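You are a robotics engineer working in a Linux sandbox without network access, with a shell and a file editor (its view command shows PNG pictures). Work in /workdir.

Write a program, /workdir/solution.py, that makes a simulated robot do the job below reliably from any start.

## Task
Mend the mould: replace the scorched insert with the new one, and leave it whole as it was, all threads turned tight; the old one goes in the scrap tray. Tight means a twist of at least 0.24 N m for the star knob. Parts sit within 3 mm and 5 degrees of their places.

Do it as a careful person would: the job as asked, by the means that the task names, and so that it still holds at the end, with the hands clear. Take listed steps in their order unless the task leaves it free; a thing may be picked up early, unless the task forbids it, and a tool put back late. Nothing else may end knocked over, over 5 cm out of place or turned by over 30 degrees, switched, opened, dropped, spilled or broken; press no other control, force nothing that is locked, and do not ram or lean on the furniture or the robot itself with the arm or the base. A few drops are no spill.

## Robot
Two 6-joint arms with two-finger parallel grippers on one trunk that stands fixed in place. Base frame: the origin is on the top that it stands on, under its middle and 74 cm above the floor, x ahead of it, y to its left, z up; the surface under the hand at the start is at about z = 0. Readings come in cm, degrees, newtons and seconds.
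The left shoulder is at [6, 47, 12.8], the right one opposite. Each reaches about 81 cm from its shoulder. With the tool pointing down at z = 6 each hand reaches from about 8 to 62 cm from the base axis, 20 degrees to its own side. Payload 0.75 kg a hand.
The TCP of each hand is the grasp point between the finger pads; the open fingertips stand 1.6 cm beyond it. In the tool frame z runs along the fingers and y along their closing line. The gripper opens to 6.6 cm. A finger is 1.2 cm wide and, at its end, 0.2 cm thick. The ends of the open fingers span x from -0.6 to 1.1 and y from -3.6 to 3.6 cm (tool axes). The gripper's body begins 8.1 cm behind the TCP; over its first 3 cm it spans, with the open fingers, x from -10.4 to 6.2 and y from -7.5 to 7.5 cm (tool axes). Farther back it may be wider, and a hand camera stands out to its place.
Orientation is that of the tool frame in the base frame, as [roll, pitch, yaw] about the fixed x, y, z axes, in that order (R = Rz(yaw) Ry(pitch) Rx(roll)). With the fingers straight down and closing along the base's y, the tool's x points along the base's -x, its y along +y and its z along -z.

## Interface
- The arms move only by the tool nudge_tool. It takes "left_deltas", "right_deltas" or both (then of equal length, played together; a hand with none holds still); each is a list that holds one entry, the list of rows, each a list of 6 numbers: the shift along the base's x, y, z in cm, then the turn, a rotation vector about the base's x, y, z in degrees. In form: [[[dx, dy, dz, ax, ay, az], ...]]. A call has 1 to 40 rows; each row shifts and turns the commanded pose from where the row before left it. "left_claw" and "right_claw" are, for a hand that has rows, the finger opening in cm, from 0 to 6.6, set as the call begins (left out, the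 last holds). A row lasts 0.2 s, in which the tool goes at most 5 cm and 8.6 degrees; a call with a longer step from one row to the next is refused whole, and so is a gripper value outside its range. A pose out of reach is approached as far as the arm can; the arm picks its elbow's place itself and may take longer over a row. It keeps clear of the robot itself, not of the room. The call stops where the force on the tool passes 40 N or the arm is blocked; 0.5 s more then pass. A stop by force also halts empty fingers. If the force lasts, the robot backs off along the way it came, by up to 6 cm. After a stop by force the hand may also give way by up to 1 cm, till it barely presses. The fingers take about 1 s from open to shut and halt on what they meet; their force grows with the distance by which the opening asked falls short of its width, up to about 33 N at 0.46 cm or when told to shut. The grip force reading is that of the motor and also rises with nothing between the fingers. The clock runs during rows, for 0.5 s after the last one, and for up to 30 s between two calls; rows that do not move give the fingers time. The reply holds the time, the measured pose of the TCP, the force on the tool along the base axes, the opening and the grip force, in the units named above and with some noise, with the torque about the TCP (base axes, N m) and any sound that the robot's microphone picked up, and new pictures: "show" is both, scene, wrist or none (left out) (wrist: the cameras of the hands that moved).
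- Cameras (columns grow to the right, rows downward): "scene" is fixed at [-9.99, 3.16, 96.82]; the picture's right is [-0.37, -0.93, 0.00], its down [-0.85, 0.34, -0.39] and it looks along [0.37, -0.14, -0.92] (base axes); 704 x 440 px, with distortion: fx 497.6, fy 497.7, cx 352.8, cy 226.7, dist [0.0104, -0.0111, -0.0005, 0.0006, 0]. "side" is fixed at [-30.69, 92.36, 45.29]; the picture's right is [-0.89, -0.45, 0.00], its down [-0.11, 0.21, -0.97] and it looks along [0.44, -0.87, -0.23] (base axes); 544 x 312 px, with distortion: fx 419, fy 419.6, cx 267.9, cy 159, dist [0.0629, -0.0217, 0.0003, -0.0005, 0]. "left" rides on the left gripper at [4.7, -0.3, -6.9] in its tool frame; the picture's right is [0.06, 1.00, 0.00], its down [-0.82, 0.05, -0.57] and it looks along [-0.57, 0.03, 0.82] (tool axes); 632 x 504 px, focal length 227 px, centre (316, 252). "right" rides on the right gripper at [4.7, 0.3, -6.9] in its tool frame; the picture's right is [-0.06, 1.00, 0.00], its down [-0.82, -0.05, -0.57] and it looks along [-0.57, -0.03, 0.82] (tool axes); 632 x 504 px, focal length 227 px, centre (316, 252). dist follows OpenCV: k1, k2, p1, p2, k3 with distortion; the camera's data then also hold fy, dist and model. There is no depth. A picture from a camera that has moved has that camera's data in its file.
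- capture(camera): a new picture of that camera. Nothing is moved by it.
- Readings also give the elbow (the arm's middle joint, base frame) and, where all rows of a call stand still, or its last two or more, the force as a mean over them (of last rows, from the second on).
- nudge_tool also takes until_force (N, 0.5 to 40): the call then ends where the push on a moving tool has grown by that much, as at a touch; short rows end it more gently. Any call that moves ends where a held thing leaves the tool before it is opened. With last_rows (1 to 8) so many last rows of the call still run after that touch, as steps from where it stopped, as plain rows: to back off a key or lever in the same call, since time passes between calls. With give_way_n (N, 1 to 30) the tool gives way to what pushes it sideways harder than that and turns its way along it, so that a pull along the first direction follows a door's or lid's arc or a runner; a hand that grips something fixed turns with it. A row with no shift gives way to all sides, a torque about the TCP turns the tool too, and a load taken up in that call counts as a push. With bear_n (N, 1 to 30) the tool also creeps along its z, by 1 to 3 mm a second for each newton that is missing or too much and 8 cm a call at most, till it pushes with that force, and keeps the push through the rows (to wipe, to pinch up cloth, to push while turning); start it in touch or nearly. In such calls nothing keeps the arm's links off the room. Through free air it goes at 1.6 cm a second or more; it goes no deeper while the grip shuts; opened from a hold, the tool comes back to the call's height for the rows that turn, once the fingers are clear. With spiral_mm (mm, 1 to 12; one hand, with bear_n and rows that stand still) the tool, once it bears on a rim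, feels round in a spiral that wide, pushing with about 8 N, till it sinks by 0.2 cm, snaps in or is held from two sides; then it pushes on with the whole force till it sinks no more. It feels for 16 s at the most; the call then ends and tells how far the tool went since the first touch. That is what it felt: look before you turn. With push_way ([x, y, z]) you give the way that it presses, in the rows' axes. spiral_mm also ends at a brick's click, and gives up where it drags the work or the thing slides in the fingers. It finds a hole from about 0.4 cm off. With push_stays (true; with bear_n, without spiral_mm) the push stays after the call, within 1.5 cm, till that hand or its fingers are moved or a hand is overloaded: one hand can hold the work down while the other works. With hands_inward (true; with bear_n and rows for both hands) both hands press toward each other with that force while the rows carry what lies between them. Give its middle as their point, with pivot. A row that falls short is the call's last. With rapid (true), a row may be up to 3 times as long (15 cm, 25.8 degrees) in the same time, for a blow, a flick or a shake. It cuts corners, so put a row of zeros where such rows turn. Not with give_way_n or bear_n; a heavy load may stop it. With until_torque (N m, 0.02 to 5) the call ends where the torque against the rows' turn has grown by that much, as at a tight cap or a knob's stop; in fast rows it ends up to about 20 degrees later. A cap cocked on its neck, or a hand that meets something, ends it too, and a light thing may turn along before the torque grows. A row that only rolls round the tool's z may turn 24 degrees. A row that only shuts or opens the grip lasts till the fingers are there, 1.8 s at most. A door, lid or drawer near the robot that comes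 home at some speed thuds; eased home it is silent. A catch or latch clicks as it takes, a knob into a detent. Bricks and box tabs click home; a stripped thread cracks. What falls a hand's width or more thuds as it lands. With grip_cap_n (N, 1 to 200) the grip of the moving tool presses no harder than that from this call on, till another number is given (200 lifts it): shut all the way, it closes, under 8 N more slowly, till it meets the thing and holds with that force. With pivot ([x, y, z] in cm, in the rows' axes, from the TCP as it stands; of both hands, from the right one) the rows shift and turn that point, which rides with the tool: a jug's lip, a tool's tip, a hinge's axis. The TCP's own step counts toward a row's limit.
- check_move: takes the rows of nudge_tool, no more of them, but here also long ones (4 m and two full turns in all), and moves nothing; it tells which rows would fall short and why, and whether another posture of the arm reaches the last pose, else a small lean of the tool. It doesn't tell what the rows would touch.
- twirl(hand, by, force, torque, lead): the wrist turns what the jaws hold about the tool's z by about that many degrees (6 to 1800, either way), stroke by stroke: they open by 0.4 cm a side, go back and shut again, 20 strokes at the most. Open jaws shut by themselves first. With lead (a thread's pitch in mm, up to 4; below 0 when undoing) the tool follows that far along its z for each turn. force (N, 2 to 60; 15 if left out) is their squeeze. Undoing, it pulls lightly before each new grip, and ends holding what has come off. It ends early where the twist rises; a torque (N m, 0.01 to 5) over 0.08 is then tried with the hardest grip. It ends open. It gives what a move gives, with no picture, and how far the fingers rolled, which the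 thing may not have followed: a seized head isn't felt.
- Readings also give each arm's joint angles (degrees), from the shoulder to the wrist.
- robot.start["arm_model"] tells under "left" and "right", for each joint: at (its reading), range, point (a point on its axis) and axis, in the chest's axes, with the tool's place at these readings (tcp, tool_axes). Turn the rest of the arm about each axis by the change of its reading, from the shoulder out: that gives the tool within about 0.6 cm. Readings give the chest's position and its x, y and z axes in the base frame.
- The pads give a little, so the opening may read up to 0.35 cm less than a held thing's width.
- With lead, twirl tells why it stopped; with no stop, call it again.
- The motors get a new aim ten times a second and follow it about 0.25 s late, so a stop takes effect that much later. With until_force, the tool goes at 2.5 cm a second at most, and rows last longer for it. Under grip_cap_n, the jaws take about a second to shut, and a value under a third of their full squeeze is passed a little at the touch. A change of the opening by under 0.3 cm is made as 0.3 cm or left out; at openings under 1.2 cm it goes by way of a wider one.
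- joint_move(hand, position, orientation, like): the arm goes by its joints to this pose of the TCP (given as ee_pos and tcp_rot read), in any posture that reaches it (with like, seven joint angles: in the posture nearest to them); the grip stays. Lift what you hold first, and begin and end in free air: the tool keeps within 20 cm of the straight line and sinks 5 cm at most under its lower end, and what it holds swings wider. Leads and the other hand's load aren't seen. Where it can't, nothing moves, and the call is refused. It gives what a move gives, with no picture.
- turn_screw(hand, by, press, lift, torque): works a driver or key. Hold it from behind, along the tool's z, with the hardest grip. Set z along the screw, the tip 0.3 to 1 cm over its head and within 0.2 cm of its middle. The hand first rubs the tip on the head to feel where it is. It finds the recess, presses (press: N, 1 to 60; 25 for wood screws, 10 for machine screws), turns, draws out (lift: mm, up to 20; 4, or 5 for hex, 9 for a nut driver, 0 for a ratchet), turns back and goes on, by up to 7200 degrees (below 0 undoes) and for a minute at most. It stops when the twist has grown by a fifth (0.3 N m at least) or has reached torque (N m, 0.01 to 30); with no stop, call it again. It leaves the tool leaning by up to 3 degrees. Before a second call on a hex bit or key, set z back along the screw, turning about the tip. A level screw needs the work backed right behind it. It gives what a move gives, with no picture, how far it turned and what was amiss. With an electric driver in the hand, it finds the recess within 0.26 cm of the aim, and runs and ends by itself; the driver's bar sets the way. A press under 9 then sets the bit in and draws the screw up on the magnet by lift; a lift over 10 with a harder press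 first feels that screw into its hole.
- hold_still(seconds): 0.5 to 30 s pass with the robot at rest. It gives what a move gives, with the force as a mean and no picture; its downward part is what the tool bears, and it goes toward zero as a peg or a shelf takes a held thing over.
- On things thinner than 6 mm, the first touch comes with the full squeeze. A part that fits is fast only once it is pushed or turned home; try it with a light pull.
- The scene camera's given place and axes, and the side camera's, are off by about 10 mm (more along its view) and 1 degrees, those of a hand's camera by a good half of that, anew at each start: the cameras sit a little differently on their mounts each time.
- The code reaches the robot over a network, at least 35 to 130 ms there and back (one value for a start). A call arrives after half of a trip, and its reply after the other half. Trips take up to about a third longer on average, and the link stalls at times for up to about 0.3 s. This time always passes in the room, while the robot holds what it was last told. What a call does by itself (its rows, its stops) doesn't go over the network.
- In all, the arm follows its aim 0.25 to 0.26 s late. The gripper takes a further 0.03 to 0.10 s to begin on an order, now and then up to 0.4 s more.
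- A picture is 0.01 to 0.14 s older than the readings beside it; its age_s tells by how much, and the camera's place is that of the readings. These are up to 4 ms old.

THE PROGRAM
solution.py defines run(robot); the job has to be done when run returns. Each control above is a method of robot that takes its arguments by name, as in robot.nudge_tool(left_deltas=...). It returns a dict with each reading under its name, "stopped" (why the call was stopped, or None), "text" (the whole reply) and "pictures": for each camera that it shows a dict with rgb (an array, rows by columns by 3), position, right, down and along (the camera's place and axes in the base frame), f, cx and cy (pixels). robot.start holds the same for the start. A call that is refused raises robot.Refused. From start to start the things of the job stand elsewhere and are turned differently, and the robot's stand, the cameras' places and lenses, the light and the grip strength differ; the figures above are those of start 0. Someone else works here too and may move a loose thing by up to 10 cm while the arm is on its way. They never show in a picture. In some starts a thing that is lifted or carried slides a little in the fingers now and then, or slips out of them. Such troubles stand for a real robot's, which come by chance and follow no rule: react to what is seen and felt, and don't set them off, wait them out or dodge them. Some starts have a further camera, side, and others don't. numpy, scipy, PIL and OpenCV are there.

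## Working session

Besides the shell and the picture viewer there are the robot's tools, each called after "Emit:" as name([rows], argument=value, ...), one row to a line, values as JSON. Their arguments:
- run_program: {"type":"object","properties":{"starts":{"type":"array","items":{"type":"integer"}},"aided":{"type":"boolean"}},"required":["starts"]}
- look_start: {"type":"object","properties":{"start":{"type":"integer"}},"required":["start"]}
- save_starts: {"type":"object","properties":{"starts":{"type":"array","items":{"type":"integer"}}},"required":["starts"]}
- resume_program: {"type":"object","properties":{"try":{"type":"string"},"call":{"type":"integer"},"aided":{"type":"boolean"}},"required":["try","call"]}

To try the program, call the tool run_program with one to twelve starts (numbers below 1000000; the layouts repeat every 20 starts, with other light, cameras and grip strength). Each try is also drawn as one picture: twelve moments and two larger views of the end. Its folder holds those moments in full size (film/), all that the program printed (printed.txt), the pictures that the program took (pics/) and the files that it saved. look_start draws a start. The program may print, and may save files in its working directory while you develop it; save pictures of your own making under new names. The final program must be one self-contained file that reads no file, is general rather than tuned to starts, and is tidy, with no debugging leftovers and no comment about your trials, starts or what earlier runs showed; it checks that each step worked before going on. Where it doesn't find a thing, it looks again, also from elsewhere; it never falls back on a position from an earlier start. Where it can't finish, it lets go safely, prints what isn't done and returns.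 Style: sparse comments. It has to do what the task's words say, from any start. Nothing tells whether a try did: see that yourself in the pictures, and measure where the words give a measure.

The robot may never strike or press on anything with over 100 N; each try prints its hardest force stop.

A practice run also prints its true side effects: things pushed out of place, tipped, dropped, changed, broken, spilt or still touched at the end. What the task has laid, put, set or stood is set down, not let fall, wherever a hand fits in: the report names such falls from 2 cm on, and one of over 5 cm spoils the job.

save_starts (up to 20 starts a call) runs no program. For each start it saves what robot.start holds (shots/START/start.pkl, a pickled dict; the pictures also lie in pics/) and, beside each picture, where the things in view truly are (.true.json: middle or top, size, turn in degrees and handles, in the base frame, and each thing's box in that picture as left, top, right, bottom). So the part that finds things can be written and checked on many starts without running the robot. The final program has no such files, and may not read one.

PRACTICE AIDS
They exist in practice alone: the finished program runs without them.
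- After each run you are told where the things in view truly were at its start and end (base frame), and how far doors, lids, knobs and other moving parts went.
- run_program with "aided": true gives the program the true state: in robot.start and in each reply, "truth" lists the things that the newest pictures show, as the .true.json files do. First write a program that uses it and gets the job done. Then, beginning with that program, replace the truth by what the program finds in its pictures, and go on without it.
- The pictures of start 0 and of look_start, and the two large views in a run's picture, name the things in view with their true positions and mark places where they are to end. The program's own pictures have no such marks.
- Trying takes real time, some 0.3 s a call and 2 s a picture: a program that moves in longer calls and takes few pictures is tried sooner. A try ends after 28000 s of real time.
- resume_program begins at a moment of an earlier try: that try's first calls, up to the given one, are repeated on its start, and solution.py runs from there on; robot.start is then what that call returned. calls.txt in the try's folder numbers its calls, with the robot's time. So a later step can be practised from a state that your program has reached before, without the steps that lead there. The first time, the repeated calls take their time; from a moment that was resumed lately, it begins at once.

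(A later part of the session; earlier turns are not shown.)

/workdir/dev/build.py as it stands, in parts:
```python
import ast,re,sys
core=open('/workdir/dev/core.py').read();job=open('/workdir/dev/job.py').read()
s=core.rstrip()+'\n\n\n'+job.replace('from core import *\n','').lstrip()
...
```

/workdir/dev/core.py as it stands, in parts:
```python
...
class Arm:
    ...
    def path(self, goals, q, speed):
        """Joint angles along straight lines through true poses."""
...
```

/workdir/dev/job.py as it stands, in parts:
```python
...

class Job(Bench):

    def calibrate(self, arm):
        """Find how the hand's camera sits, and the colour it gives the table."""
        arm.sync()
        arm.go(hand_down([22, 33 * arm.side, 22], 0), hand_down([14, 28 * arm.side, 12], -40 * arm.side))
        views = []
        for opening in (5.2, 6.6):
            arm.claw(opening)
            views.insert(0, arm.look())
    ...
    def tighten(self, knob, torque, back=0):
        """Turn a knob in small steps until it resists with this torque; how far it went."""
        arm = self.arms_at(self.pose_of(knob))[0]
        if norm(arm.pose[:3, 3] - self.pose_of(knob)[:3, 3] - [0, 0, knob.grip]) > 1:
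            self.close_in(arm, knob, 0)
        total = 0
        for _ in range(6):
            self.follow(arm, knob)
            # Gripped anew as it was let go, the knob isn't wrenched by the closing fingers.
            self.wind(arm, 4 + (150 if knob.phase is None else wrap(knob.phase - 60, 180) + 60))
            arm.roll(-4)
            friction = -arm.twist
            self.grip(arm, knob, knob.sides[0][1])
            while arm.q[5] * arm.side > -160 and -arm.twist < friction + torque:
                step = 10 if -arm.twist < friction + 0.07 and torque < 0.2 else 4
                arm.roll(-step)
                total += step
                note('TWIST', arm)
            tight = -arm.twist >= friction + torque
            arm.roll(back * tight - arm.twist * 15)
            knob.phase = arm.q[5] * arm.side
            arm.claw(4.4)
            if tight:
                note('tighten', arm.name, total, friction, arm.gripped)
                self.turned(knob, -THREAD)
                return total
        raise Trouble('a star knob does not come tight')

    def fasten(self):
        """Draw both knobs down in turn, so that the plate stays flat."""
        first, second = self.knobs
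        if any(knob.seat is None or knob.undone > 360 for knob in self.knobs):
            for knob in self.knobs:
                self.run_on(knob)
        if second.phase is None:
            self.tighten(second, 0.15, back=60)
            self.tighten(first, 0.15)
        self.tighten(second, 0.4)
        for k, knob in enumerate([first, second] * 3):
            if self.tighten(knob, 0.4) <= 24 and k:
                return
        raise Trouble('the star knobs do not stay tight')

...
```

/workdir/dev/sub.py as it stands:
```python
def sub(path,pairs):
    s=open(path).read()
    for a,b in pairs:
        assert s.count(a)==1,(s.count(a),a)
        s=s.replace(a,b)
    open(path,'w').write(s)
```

```bash
cd /workdir; cp dev/job.py dev/job_v4.py; cp dev/core.py dev/core_v4.py; grep -n "0.15\b.*tighten\|tighten(" dev/job.py; grep -n "^PITCH" dev/core.py dev/job.py; cat dev/sub.py
python3 - <<'E'
import sys; sys.path.insert(0,'dev')
from sub import sub
sub('dev/job.py', [("self.tighten(second, 0.15, back=60)","self.tighten(second, SNUG, back=60)"),
 ("self.tighten(first, 0.15)","self.tighten(first, SNUG)"),
 ("self.tighten(second, 0.4)","self.tighten(second, TIGHT)"),
 ("self.tighten(knob, 0.4)","self.tighten(knob, TIGHT)"),
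 ("and torque < 0.2 else 4","and torque == SNUG else 4"),
 ("class Job(Bench):\n","# Twist beyond the wrist's friction, N m. The thread keeps somewhat less than the motor reads.\nSNUG, TIGHT = 0.15, 0.5\n\n\nclass Job(Bench):\n")])
E
python3 dev/build.py; diff dev/final.py dev/final_031.py; cp dev/final.py solution.py
```

```text
1073:    def tighten(self, knob, torque, back=0):
1108:            self.tighten(second, 0.15, back=60)
1109:            self.tighten(first, 0.15)
1110:        self.tighten(second, 0.4)
1112:            if self.tighten(knob, 0.4) <= 24 and k:
dev/core.py:193:PITCH, THREAD, TRAY_FLOOR = 0.125, 2160, 0.4
def sub(path,pairs):
    s=open(path).read()
    for a,b in pairs:
        assert s.count(a)==1,(s.count(a),a)
        s=s.replace(a,b)
    open(path,'w').write(s)
unused def run
1864 lines; longer than 120: 0 max 120
1470,1473d1469
< # Twist beyond the wrist's friction, N m. The thread keeps somewhat less than the motor reads.
< SNUG, TIGHT = 0.15, 0.5
< 
< 
1784c1780
<                 step = 10 if -arm.twist < friction + 0.07 and torque == SNUG else 4
---
>                 step = 10 if -arm.twist < friction + 0.07 and torque < 0.2 else 4
1803,1805c1799,1801
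<             self.tighten(second, SNUG, back=60)
<             self.tighten(first, SNUG)
<         self.tighten(second, TIGHT)
---
>             self.tighten(second, 0.15, back=60)
>             self.tighten(first, 0.15)
>         self.tighten(second, 0.4)
1807c1803
<             if self.tighten(knob, TIGHT) <= 24 and k:
---
>             if self.tighten(knob, 0.4) <= 24 and k:
```

```bash
cd /workdir; cat dev/drive.py | head -80; cat dev/rep.py; printf "import sys;sys.path.insert(0,'/workdir/dev')\nfrom drive import drive\ndef run(robot): drive(robot)\n" > solution.py
```

```text
import sys;sys.path.insert(0,'/workdir/dev')
import core,job,dbg,pickle,time,os,traceback,copy
from core import *
class Count:
    def __init__(s,robot,n=0): s.r=robot;s.n=n;s.start=robot.start;s.Refused=robot.Refused;s.last=robot.start
    def __getattr__(s,k):
        if k.startswith('__'): raise AttributeError(k)
        f=getattr(s.r,k)
        def g(**kw):
            s.n+=1;r=f(**kw);s.last=r;return r
        return g
    def __getstate__(s): return {'n':s.n}
class Abort(BaseException): pass
NAMES={'top plate':'mould top plate'}
def pack(v):
    return dict(jpg=cv2.imencode('.png',v.rgb)[1],pose=v.pose,tool=v.tool,f=v.f,centre=v.centre,opening=v.opening,bare=v.arm.bare,arm=v.arm.name,truth=getattr(v,'truth',None))
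def hook(robot,J):
    log=dbg.logger();tw=[];ll=open('learn.txt','a');os.makedirs('v',exist_ok=True)
    look=core.Arm.look
    def look2(a):
        v=look(a);v.truth=a.reply.get('truth');return v
    core.Arm.look=look2
    def note(*a):
        if a[0]=='learn': print(a[1],*np.round(np.hstack(a[2:]),3),file=ll,flush=True)
        elif a[0]=='synced': pass
        elif a[0]=='TWIST': tw.append(round(float(-a[1].twist),2))
        elif a[0]=='tighten': log('%4d %5.0f'%(robot.n,robot.last['time']),*a,tw[:]);tw.clear()
        elif a[0]=='trouble' and not isinstance(a[1],Trouble):
            log('%4d %5.0f'%(robot.n,robot.last['time']),'trouble BUG',traceback.format_exc())
        elif a[0]=='PIC':
            v,items,blocks,tag=a[1:];items=[i for i in items if i[1] is not None]
            cv2.imwrite('v/%04d_%s.jpg'%(robot.n,tag),dbg.draw(core,v,items,2,blocks)[...,::-1],[1,80])
            A=v.arm;pickle.dump(dict(pack(v),M=J.mould.pose,hold=A.hold if A.held else None,fits=[i[1] for i in items]),open('v/%04d_%s.pkl'%(robot.n,tag),'wb'))
        elif a[0]=='VIEWS':
            views,part,centre,pose=a[1:];tag='patches' if pose is None else 'examine'
            if pose is not None: cv2.imwrite('v/%04d_%s.jpg'%(robot.n,tag),dbg.grid([dbg.draw(core,v,[(part.shape,pose)],2,J.known(part)) for v in views],3)[...,::-1],[1,80])
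            pickle.dump(dict(views=[pack(v) for v in views],J=strip(J),part=J.parts.index(part),centre=centre,pose=pose),open('v/%04d_%s.pkl'%(robot.n,tag),'wb'))
        elif a[0]=='TRUTH':
            A,th,T=a[1:];tr=A.reply.get('truth') or []
            b=[t for t in tr if t['name']=='mould bolster']
            if b: J.true_mould=upright(*b[0]['centre'][:2],0,b[0]['yaw']+90)
            c=[t for t in tr if (t['name']==NAMES.get(th.name,th.name) or 'insert' in t['name'] and 'insert' in th.name) and 'centre' in t]
            if c and hasattr(J,'true_mould'):
                h={'top plate':1.85,'star knob':1.15,'scrap tray':1.4}.get(th.name,1.2);p=apply(J.true_mould@inv(J.mould.pose)@T,[0,0,h]);t=min(c,key=lambda t:norm(t['centre']-p))
                log('      true-fit',t['centre']-p,'true',t['centre'],'yaw',t['yaw'],'tilt',t['tilt'],'fit tilt',tilt_of(T),'mould',J.true_mould[:2,3],yaw_of(J.true_mould))
        else: log('%4d %5.0f'%(robot.n,robot.last['time']),*a)
    core.HOOK[0]=note;return note
def strip(J):
    for a in J.arms: a.reply={k:v for k,v in a.reply.items() if k!='pictures'}
    return J
def dump(J,tag): pickle.dump(strip(J),open('%s%d_%d.pkl'%(tag,J.step,J.arms[0].robot.n),'wb'))
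def drive(robot,load=None,stop=99,before=None):
    again=False
    if load:
        J=pickle.load(open(load,'rb'));R=J.arms[0].robot;R.__init__(robot,R.n);again='/rc' in load
    else: R=Count(robot);J=job.Job(R);J.step=0
    note=hook(R,J);t0=time.time()
    recover=job.Job.recover
    count=[0]
    def recover2(J):
        dump(J,'rc');count[0]+=1
        if count[0]>6: raise Abort('too many troubles')
        return recover(J)
    job.Job.recover=recover2
    try:
        if again: J.recover()
        while J.step<min(stop,len(J.steps())):
            w,f=J.steps()[J.step];note('=====',J.step,w,'real',time.time()-t0)
            dump(J,'ck')
            if before: before(J,note)
            t=J.attempt(f)
            if t: raise t
            J.step+=1
        note('DONE',time.time()-t0)
    except (Exception,Abort): note('FAILED',traceback.format_exc());dump(J,'tr')
import sys,re,glob,numpy as np
def nums(s): return [float(x) for x in re.findall(r'-?\d+\.?\d*(?:e-?\d+)?',s)]
for d in sorted(sum((glob.glob('/workdir/runs/%s*'%a) for a in sys.argv[1:]),[])):
    L=open(d+'/log.txt').read().split('\n');print('==',d.split('/')[-1],[l for l in L if l][-1][:90]);last=None
    for l in L:
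        w=l.split()
        if len(w)<3: continue
        k=w[2];show=False
        if k in('stopped','unsettled','find','spiral','bad','sync','trouble','lay','lay:','stood','examine','patches','---'): show=True
        if k=='inspect':
            a=nums(l[l.index('['):]);key=tuple(w[3:5])
            if last and last[0]==key and int(w[0])-last[2]<25 and (np.abs(np.array(a[:5])-last[1][:5])/[.15,.15,.2,3,3]).max()>1: show=True
            if a[6]<.3 or abs(a[4])>4: show=True
            last=key,np.array(a),int(w[0])
        if k=='locate':
            a=nums(l[l.index('change'):])
            if a[6]<.35 or (int(w[0])>36 and (np.abs(a[:6])/[.5,.5,.3,1.5,1.5,2]).max()>1): show=True
        if k=='sight' and float(w[-2])<.35: show=True
        if k=='lower' and abs(float(w[-2])-float(w[-1]))>.3: show=True
        if k=='measure':
            a=nums(l[l.index('['):])
            if (np.abs(a[:6])/[.15,.15,.2,3,3,3]).max()>1 or a[6]<.35: show=True
        if show: print(l[:170])
```

Emit:
run_program(starts=[132,133,134,135,136,137,138,139,146,147,148,149], aided=true)

```text
start 132: the program ran to its end; ended at 994 s after 661 calls; force stops 0; side effects: none; picture: runs/036_start132/film.png
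truly, at the start (base frame, cm): insert middle [16.2, -2.3, 1.2], turned -114.0 degrees; mould top plate middle [26.0, 4.0, 5.6], turned -90.0 degrees; star knob middle [26.0, 11.4, 6.3], turned -90.0 degrees; star knob middle [26.0, -3.4, 6.3], turned -90.0 degrees; scrap tray top [25.2, -17.7, 0.4], turned -77.0 degrees; scrap tray middle [25.2, -17.7, 1.4], turned -77.0 degrees; leaflet middle [49.4, 9.2, 13.3], turned -82.0 degrees; mould bolster middle [26.0, 4.0, 3.1], turned -90.0 degrees; stock jar middle [61.8, -39.0, 5.5], turned 130.0 degrees
truly, at the end (base frame, cm): insert middle [26.1, 2.8, 2.6], turned -90.0 degrees; mould top plate middle [26.1, 4.2, 5.6], turned -90.0 degrees; star knob middle [26.0, 11.6, 6.4], turned -112.0 degrees; star knob middle [26.1, -3.2, 6.3], turned 16.0 degrees; scorched insert middle [25.1, -17.6, 1.6], turned -168.0 degrees; scrap tray top [25.2, -17.7, 0.4], turned -77.0 degrees; scrap tray middle [25.2, -17.7, 1.4], turned -77.0 degrees; mould bolster middle [26.1, 4.2, 3.1], turned -90.0 degrees; leaflet middle [49.4, 9.2, 13.3], turned -82.0 degrees

start 133: the program ran to its end; ended at 997 s after 611 calls; force stops 0; side effects: none; picture: runs/036_start133/film.png
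truly, at the start (base frame, cm): insert middle [39.0, -9.6, 1.2], turned -77.0 degrees; mould top plate middle [31.0, -1.0, 5.6], turned -90.0 degrees; star knob middle [31.0, 6.4, 6.3], turned -90.0 degrees; star knob middle [31.0, -8.4, 6.3], turned -90.0 degrees; scrap tray top [28.5, -21.6, 0.4], turned -86.0 degrees; scrap tray middle [28.5, -21.6, 1.4], turned -86.0 degrees; mould bolster middle [31.0, -1.0, 3.1], turned -90.0 degrees; leaflet middle [59.9, 7.1, 13.3], turned -84.0 degrees; stock jar middle [66.8, -44.0, 5.5], turned 130.0 degrees
truly, at the end (base frame, cm): insert middle [31.3, -2.0, 2.6], turned -88.0 degrees; mould top plate middle [31.3, -0.6, 5.6], turned -88.0 degrees; star knob middle [31.0, 6.8, 6.4], turned 10.0 degrees; star knob middle [31.4, -8.0, 6.3], turned 53.0 degrees; scorched insert middle [28.4, -21.5, 1.6], turned -174.0 degrees; scrap tray top [28.5, -21.6, 0.4], turned -86.0 degrees; scrap tray middle [28.5, -21.6, 1.4], turned -86.0 degrees; mould bolster middle [31.2, -0.6, 3.1], turned -88.0 degrees

start 134: the program ran to its end; ended at 901 s after 591 calls; force stops 0; side effects: none; picture: runs/036_start134/film.png
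truly, at the start (base frame, cm): insert middle [11.2, -15.5, 1.2], turned 102.0 degrees; mould top plate middle [26.0, -6.0, 5.6], turned -90.0 degrees; star knob middle [26.0, 1.4, 6.3], turned -90.0 degrees; star knob middle [26.0, -13.4, 6.3], turned -90.0 degrees; scrap tray top [18.8, -27.4, 0.4], turned -108.0 degrees; stock box middle [61.5, 44.6, 7.5], turned -92.0 degrees; stock box middle [61.5, 45.0, 2.5], turned -85.0 degrees; scrap tray middle [18.8, -27.4, 1.4], turned -108.0 degrees; mould bolster middle [26.0, -6.0, 3.1], turned -90.0 degrees
truly, at the end (base frame, cm): insert middle [25.9, -7.4, 2.6], turned 90.0 degrees; mould top plate middle [26.0, -5.9, 5.6], turned -90.0 degrees; star knob middle [25.9, 1.4, 6.4], turned 2.0 degrees; star knob middle [25.9, -13.4, 6.3], turned 53.0 degrees; scorched insert middle [18.8, -27.0, 1.6], turned -17.0 degrees; scrap tray top [18.8, -27.4, 0.4], turned -108.0 degrees; scrap tray middle [18.8, -27.4, 1.4], turned -108.0 degrees; mould bolster middle [25.9, -6.0, 3.1], turned -90.0 degrees

start 135: the program ran to its end; ended at 1024 s after 673 calls; force stops 0; side effects: none; picture: runs/036_start135/film.png
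truly, at the start (base frame, cm): insert middle [15.7, 12.8, 1.2], turned -31.0 degrees; mould top plate middle [26.0, 4.0, 5.6], turned -90.0 degrees; star knob middle [26.0, 11.4, 6.3], turned -90.0 degrees; star knob middle [26.0, -3.4, 6.3], turned -90.0 degrees; scrap tray top [35.4, -19.6, 0.4], turned -59.0 degrees; leaflet middle [46.9, 14.9, 13.3], turned -104.0 degrees; scrap tray middle [35.4, -19.6, 1.4], turned -59.0 degrees; mould bolster middle [26.0, 4.0, 3.1], turned -90.0 degrees; stock jar middle [61.8, -39.0, 5.5], turned 130.0 degrees
truly, at the end (base frame, cm): insert middle [26.0, 2.7, 2.6], turned -89.0 degrees; mould top plate middle [26.0, 4.1, 5.6], turned -90.0 degrees; star knob middle [26.0, 11.5, 6.4], turned 64.0 degrees; star knob middle [26.0, -3.3, 6.3], turned -126.0 degrees; scorched insert middle [35.2, -19.8, 1.6], turned -149.0 degrees; scrap tray top [35.4, -19.6, 0.4], turned -59.0 degrees; scrap tray middle [35.4, -19.6, 1.4], turned -59.0 degrees; leaflet middle [46.9, 14.9, 13.3], turned -104.0 degrees; mould bolster middle [26.0, 4.1, 3.1], turned -90.0 degrees

start 136: the program ran to its end; ended at 961 s after 617 calls; force stops 0; side effects: none; picture: runs/036_start136/film.png
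truly, at the start (base frame, cm): insert middle [35.6, 4.5, 1.2], turned -1.0 degrees; mould top plate middle [26.0, 4.0, 5.6], turned -90.0 degrees; star knob middle [26.0, 11.4, 6.3], turned -90.0 degrees; star knob middle [26.0, -3.4, 6.3], turned -90.0 degrees; scrap tray top [12.8, -1.3, 0.4], turned -86.0 degrees; mould bolster middle [26.0, 4.0, 3.1], turned -90.0 degrees; leaflet middle [53.1, 9.9, 13.3], turned -97.0 degrees; scrap tray middle [12.8, -1.3, 1.4], turned -86.0 degrees; stock jar middle [61.8, -39.0, 5.5], turned 130.0 degrees
truly, at the end (base frame, cm): insert middle [25.8, 2.4, 2.6], turned -91.0 degrees; mould top plate middle [25.8, 3.9, 5.6], turned -91.0 degrees; star knob middle [25.9, 11.2, 6.4], turned -3.0 degrees; star knob middle [25.7, -3.6, 6.3], turned 15.0 degrees; scorched insert middle [12.7, -1.3, 1.6], turned -177.0 degrees; scrap tray top [12.8, -1.3, 0.4], turned -86.0 degrees; mould bolster middle [25.8, 3.8, 3.1], turned -91.0 degrees; scrap tray middle [12.8, -1.3, 1.4], turned -86.0 degrees; leaflet middle [53.1, 9.9, 13.3], turned -97.0 degrees

start 137: the program ran to its end; ended at 1011 s after 611 calls; force stops 0; side effects: none; picture: runs/036_start137/film.png
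truly, at the start (base frame, cm): insert middle [29.1, -14.6, 1.2], turned -177.0 degrees; mould top plate middle [21.0, -6.0, 5.6], turned -90.0 degrees; star knob middle [21.0, 1.4, 6.3], turned -90.0 degrees; star knob middle [21.0, -13.4, 6.3], turned -90.0 degrees; scrap tray top [19.0, -29.0, 0.4], turned -20.0 degrees; stock box middle [56.5, 44.6, 7.5], turned -92.0 degrees; stock box middle [56.5, 45.0, 2.5], turned -85.0 degrees; leaflet middle [45.5, -15.3, 13.3], turned -82.0 degrees; scrap tray middle [19.0, -29.0, 1.4], turned -20.0 degrees; mould bolster middle [21.0, -6.0, 3.1], turned -90.0 degrees; stock jar middle [56.8, -49.0, 5.5], turned 130.0 degrees
truly, at the end (base frame, cm): insert middle [21.1, -7.4, 2.6], turned -90.0 degrees; mould top plate middle [21.1, -6.1, 5.6], turned -90.0 degrees; star knob middle [21.1, 1.4, 6.4], turned -2.0 degrees; star knob middle [21.1, -13.4, 6.3], turned 6.0 degrees; scorched insert middle [19.1, -28.8, 1.6], turned -110.0 degrees; scrap tray top [19.0, -29.0, 0.4], turned -20.0 degrees; scrap tray middle [19.0, -29.0, 1.4], turned -20.0 degrees; mould bolster middle [21.1, -6.0, 3.1], turned -90.0 degrees; leaflet middle [45.5, -15.3, 13.3], turned -82.0 degrees; stock box middle [56.5, 44.6, 7.5], turned -92.0 degrees; stock box middle [56.5, 45.0, 2.5], turned -85.0 degrees; stock jar middle [56.8, -49.0, 5.5], turned 130.0 degrees

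start 138: the program ran to its end; ended at 1005 s after 647 calls; force stops 0; side effects: none; picture: runs/036_start138/film.png
truly, at the start (base frame, cm): insert middle [21.6, 13.7, 1.2], turned -134.0 degrees; mould top plate middle [31.0, 4.0, 5.6], turned -90.0 degrees; star knob middle [31.0, 11.4, 6.3], turned -90.0 degrees; star knob middle [31.0, -3.4, 6.3], turned -90.0 degrees; scrap tray top [32.3, -21.5, 0.4], turned 21.0 degrees; leaflet middle [48.5, 10.6, 13.3], turned -92.0 degrees; scrap tray middle [32.3, -21.5, 1.4], turned 21.0 degrees; mould bolster middle [31.0, 4.0, 3.1], turned -90.0 degrees
truly, at the end (base frame, cm): insert middle [30.9, 2.7, 2.6], turned 91.0 degrees; mould top plate middle [30.9, 4.1, 5.6], turned -90.0 degrees; star knob middle [30.9, 11.5, 6.4], turned 15.0 degrees; star knob middle [30.9, -3.3, 6.3], turned 64.0 degrees; scorched insert middle [32.4, -21.6, 1.6], turned -68.0 degrees; scrap tray top [32.3, -21.5, 0.4], turned 21.0 degrees; scrap tray middle [32.3, -21.5, 1.4], turned 21.0 degrees; mould bolster middle [30.9, 4.1, 3.1], turned -90.0 degrees; leaflet middle [48.5, 10.6, 13.3], turned -92.0 degrees

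start 139: the program ran to its end; ended at 949 s after 574 calls; force stops 0; side effects: none; picture: runs/036_start139/film.png
truly, at the start (base frame, cm): insert middle [21.7, -19.9, 1.2], turned 130.0 degrees; mould top plate middle [26.0, -6.0, 5.6], turned -90.0 degrees; star knob middle [26.0, 1.4, 6.3], turned -90.0 degrees; star knob middle [26.0, -13.4, 6.3], turned -90.0 degrees; scrap tray top [31.4, -31.4, 0.4], turned -63.0 degrees; mould bolster middle [26.0, -6.0, 3.1], turned -90.0 degrees; leaflet middle [53.7, 1.0, 13.3], turned -77.0 degrees; scrap tray middle [31.4, -31.4, 1.4], turned -63.0 degrees
truly, at the end (base frame, cm): insert middle [25.8, -7.4, 2.6], turned -90.0 degrees; mould top plate middle [25.8, -5.9, 5.6], turned -90.0 degrees; star knob middle [25.8, 1.4, 6.4], turned 8.0 degrees; star knob middle [25.8, -13.4, 6.3], turned 104.0 degrees; scorched insert middle [31.2, -31.5, 1.6], turned -153.0 degrees; scrap tray top [31.4, -31.4, 0.4], turned -63.0 degrees; scrap tray middle [31.4, -31.4, 1.4], turned -63.0 degrees; mould bolster middle [25.8, -6.0, 3.1], turned -90.0 degrees

start 146: the program ran to its end; ended at 952 s after 621 calls; force stops 0; side effects: none; picture: runs/036_start146/film.png
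truly, at the start (base frame, cm): insert middle [14.7, 5.6, 1.2], turned 55.0 degrees; mould top plate middle [26.0, 4.0, 5.6], turned -90.0 degrees; star knob middle [26.0, 11.4, 6.3], turned -90.0 degrees; star knob middle [26.0, -3.4, 6.3], turned -90.0 degrees; scrap tray top [28.5, -15.7, 0.4], turned -56.0 degrees; scrap tray middle [28.5, -15.7, 1.4], turned -56.0 degrees; leaflet middle [50.8, -2.3, 13.3], turned -89.0 degrees; mould bolster middle [26.0, 4.0, 3.1], turned -90.0 degrees; stock jar middle [61.8, -39.0, 5.5], turned 130.0 degrees
truly, at the end (base frame, cm): insert middle [26.0, 3.0, 2.6], turned -89.0 degrees; mould top plate middle [26.0, 4.5, 5.6], turned -89.0 degrees; star knob middle [25.8, 11.8, 6.4], turned 4.0 degrees; star knob middle [26.1, -3.0, 6.3], turned 74.0 degrees; scorched insert middle [28.3, -15.8, 1.6], turned -146.0 degrees; scrap tray top [28.5, -15.7, 0.4], turned -56.0 degrees; scrap tray middle [28.5, -15.7, 1.4], turned -56.0 degrees; mould bolster middle [25.9, 4.4, 3.1], turned -89.0 degrees

start 147: the program ran to its end; ended at 905 s after 585 calls; force stops 0; side effects: none; picture: runs/036_start147/film.png
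truly, at the start (base frame, cm): insert middle [15.7, -5.0, 1.2], turned -132.0 degrees; mould top plate middle [26.0, -1.0, 5.6], turned -90.0 degrees; star knob middle [26.0, 6.4, 6.3], turned -90.0 degrees; star knob middle [26.0, -8.4, 6.3], turned -90.0 degrees; scrap tray top [17.2, -26.5, 0.4], turned -173.0 degrees; leaflet middle [47.1, -13.2, 13.3], turned -90.0 degrees; mould bolster middle [26.0, -1.0, 3.1], turned -90.0 degrees; scrap tray middle [17.2, -26.5, 1.4], turned -173.0 degrees; stock jar middle [61.8, -44.0, 5.5], turned 130.0 degrees
truly, at the end (base frame, cm): insert middle [26.0, -2.5, 2.6], turned -90.0 degrees; mould top plate middle [26.1, -1.1, 5.6], turned -90.0 degrees; star knob middle [26.1, 6.4, 6.4], turned -1.0 degrees; star knob middle [26.0, -8.4, 6.3], turned 71.0 degrees; scorched insert middle [17.2, -26.4, 1.6], turned -83.0 degrees; scrap tray top [17.2, -26.5, 0.4], turned -173.0 degrees; scrap tray middle [17.2, -26.5, 1.4], turned -173.0 degrees; leaflet middle [47.1, -13.2, 13.3], turned -90.0 degrees; mould bolster middle [26.1, -1.0, 3.1], turned -90.0 degrees

start 148: the program ran to its end; ended at 985 s after 619 calls; force stops 0; side effects: none; picture: runs/036_start148/film.png
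truly, at the start (base frame, cm): insert middle [31.0, 3.2, 2.6], turned -90.0 degrees; insert middle [31.0, 0.4, 2.6], turned -90.0 degrees; insert middle [20.3, -20.6, 1.2], turned 114.0 degrees; insert middle [31.0, -5.2, 2.6], turned -90.0 degrees; mould top plate middle [31.0, -1.0, 5.6], turned -90.0 degrees; star knob middle [31.0, 6.4, 6.3], turned -90.0 degrees; star knob middle [31.0, -8.4, 6.3], turned -90.0 degrees; scorched insert middle [31.0, -2.4, 2.6], turned -90.0 degrees; scrap tray top [36.0, -27.7, 0.4], turned 85.0 degrees; mould bolster middle [31.0, -1.0, 3.1], turned -90.0 degrees; scrap tray middle [36.0, -27.7, 1.4], turned 85.0 degrees; leaflet middle [58.7, 0.4, 13.3], turned -93.0 degrees
truly, at the end (base frame, cm): insert middle [30.9, 3.2, 2.6], turned -90.0 degrees; insert middle [30.9, 0.4, 2.6], turned -90.0 degrees; insert middle [30.9, -2.4, 2.6], turned -90.0 degrees; insert middle [30.9, -5.2, 2.6], turned -90.0 degrees; mould top plate middle [30.9, -1.0, 5.6], turned -90.0 degrees; star knob middle [30.9, 6.4, 6.4], turned 3.0 degrees; star knob middle [30.8, -8.4, 6.3], turned 59.0 degrees; scorched insert middle [35.5, -27.7, 1.6], turned -4.0 degrees; scrap tray top [36.0, -27.7, 0.4], turned 85.0 degrees; scrap tray middle [36.0, -27.7, 1.4], turned 85.0 degrees; mould bolster middle [30.9, -1.0, 3.1], turned -90.0 degrees

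start 149: the program ran to its end; ended at 941 s after 607 calls; force stops 0; side effects: none; picture: runs/036_start149/film.png
truly, at the start (base frame, cm): insert middle [11.1, -10.3, 1.2], turned 147.0 degrees; mould top plate middle [21.0, -1.0, 5.6], turned -90.0 degrees; star knob middle [21.0, 6.4, 6.3], turned -90.0 degrees; star knob middle [21.0, -8.4, 6.3], turned -90.0 degrees; scrap tray top [7.0, -21.2, 0.4], turned 16.0 degrees; mould bolster middle [21.0, -1.0, 3.1], turned -90.0 degrees; leaflet middle [48.0, -12.9, 13.3], turned -87.0 degrees; scrap tray middle [7.0, -21.2, 1.4], turned 16.0 degrees; stock jar middle [56.8, -44.0, 5.5], turned 130.0 degrees
truly, at the end (base frame, cm): insert middle [20.9, -2.5, 2.6], turned -90.0 degrees; mould top plate middle [21.0, -1.1, 5.6], turned -90.0 degrees; star knob middle [21.0, 6.3, 6.4], turned 1.0 degrees; star knob middle [20.9, -8.5, 6.3], turned 2.0 degrees; scorched insert middle [6.9, -20.9, 1.6], turned 107.0 degrees; scrap tray top [7.0, -21.2, 0.4], turned 16.0 degrees; scrap tray middle [7.0, -21.2, 1.4], turned 16.0 degrees; leaflet middle [48.0, -12.9, 13.3], turned -87.0 degrees; mould bolster middle [20.9, -1.1, 3.1], turned -90.0 degrees; stock jar middle [56.8, -44.0, 5.5], turned 130.0 degrees; stock box middle [56.5, 49.6, 7.5], turned -92.0 degrees
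```

```bash
cd /workdir; cp dev/final.py solution.py; python3 dev/rep.py 036 | cut -c1-170 | head -90; for d in runs/036_start*; do echo $d; grep " tighten " $d/log.txt | grep -v "=====" | awk '{n=split($0,a,"["); m=split(a[2],b,","); printf "  %s %s fr %s last%s;", $4,$5,$6,b[m]} END {print ""}'; done
```

```text
== 036_start132  661   994 DONE 1362.64
 269   454 lower new insert 2.62 1.40
== 036_start133  611   997 DONE 1342.08
 265   472 lower new insert 2.56 1.40
 278   487 lower new insert 2.31 1.40
 280   507 spiral 1.36
== 036_start134  591   901 DONE 1236.67
== 036_start135  673  1024 DONE 1430.75
 256   453 inspect left new insert [ 0.07 -0.    3.22] [  3.48  -0.08 179.91] 0.63 133
 258   456 inspect left new insert [ 0.08 -0.01  3.2 ] [  -3.39    0.17 -179.83] 0.60 133
 424   700 inspect right star knob [0.03 0.01 2.33] [-0.24  0.82  1.02] 0.57 75
== 036_start136  617   961 DONE 1305.76
 266   463 lower new insert 2.50 1.40
 274   472 lower new insert 2.53 1.40
 276   479 stopped stopped in row 2 (left hand): it sank and bears again, or is held from two sides; the commanded pose is now the measured one
 276   479 spiral 1.27
== 036_start137  611  1011 DONE 1353.90
 290   506 trouble the top plate slipped out of the fingers
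 297   516 find top plate 0.68 277
 303   532 examine top plate [  9.96 -13.81   1.57] [  9.98 -13.84   0.09  -0.15   0.28   0.11] 0.32 0.58 916
 318   571 inspect right top plate [ 0.08 -0.    3.49] [-0.05  0.25 -0.47] 0.59 284
== 036_start138  647  1005 DONE 1320.64
 222   401 inspect right scorched insert [ 0.15 -0.    3.42] [-0.01  4.02  0.26] 0.59 132
 265   459 lower new insert 2.54 1.40
 305   508 trouble the top plate slipped out of the fingers
 306   509 stopped stopped in row 1 (left hand): the held thing left the tool; the commanded pose is now the measured one
 315   524 find top plate 0.66 276
 321   540 examine top plate [18.23 -0.72  1.67] [ 18.21  -0.71   0.21   1.43  -0.13 179.51] 0.92 0.57 869
== 036_start139  574   949 DONE 1261.19
 392   688 locate right [ 0.36 -0.06  0.06  0.93  2.21 -0.41] change [-0.   -0.09 -0.02  0.37  0.3  -0.71] 0.33 407
 395   691 locate right [ 0.35 -0.06  0.07  0.97  2.12 -0.49] change [-0.01 -0.    0.01  0.03 -0.09 -0.08] 0.33 403
== 036_start146  621   952 DONE 1283.58
 409   675 locate right [ 0.29 -0.62  0.1  -0.7   3.67 -0.5 ] change [-0.01  0.01 -0.01  0.01 -0.06 -0.14] 0.34 391
== 036_start147  585   905 DONE 1241.22
== 036_start148  619   985 DONE 1291.74
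 289   497 lower new insert 2.61 1.40
== 036_start149  607   941 DONE 1283.20
 303   510 lower top plate 5.03 3.80
runs/036_start132
  right 248 fr 0.01 last 0.28];  left 356 fr -0.01 last 0.17];  right 88 fr 0.01 last 0.51];  left 8 fr -0.01 last 0.6];  right 8 fr 0.00 last 0.53];
runs/036_start133
  right 250 fr 0.03 last 0.23];  left 196 fr 0.01 last 0.2];  right 84 fr 0.06 last 0.57];  left 8 fr 0.03 last 0.69];  right 8 fr 0.05 last 0.55];
runs/036_start134
  right 248 fr 0.04 last 0.2];  left 198 fr 0.01 last 0.18];  right 88 fr 0.06 last 0.59];  left 8 fr -0.01 last 0.7];  right 4 fr 0.01 last0.58];
runs/036_start135
  right 450 fr -0.02 last 0.16];  left 200 fr 0.02 last 0.23];  right 68 fr 0.03 last 0.54];  left 4 fr 0.04 last0.7];  right 12 fr 0.03 last 0.56];
runs/036_start136
  right 216 fr -0.01 last 0.15];  left 194 fr 0.00 last 0.17];  right 112 fr 0.04 last 0.55];  left 20 fr 0.01 last 0.71];  right 12 fr 0.02 last 0.57];
runs/036_start137
  right 254 fr 0.03 last 0.22];  left 196 fr 0.04 last 0.22];  right 84 fr 0.01 last 0.58];  left 4 fr 0.01 last0.53];  right 12 fr 0.04 last 0.57];
runs/036_start138
  right 252 fr -0.02 last 0.14];  left 190 fr 0.01 last 0.2];  right 76 fr 0.01 last 0.54];  left 8 fr -0.03 last 0.52];  right 4 fr 0.01 last0.53];
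runs/036_start139
  right 272 fr 0.09 last 0.26];  left 164 fr 0.02 last 0.17];  right 16 fr 0.02 last 0.52];  left 36 fr -0.03 last 0.48];  right 8 fr 0.05 last 0.75];
runs/036_start146
  right 238 fr -0.03 last 0.14];  left 192 fr 0.01 last 0.22];  right 84 fr 0.03 last 0.56];  left 16 fr -0.01 last 0.64];  right 8 fr 0.02 last 0.53];
runs/036_start147
  right 250 fr -0.01 last 0.14];  left 198 fr 0.05 last 0.29];  right 64 fr 0.01 last 0.53];  left 8 fr 0.02 last 0.72];  right 12 fr 0.01 last 0.56];
runs/036_start148
  right 254 fr 0.00 last 0.22];  left 202 fr 0.05 last 0.22];  right 72 fr -0.01 last 0.52];  left 8 fr 0.01 last 0.71];  right 8 fr 0.01 last 0.54];
runs/036_start149
  right 256 fr 0.03 last 0.18];  left 190 fr -0.01 last 0.15];  right 80 fr 0.01 last 0.57];  left 12 fr 0.03 last 0.58];  right 20 fr 0.01 last 0.59];
```

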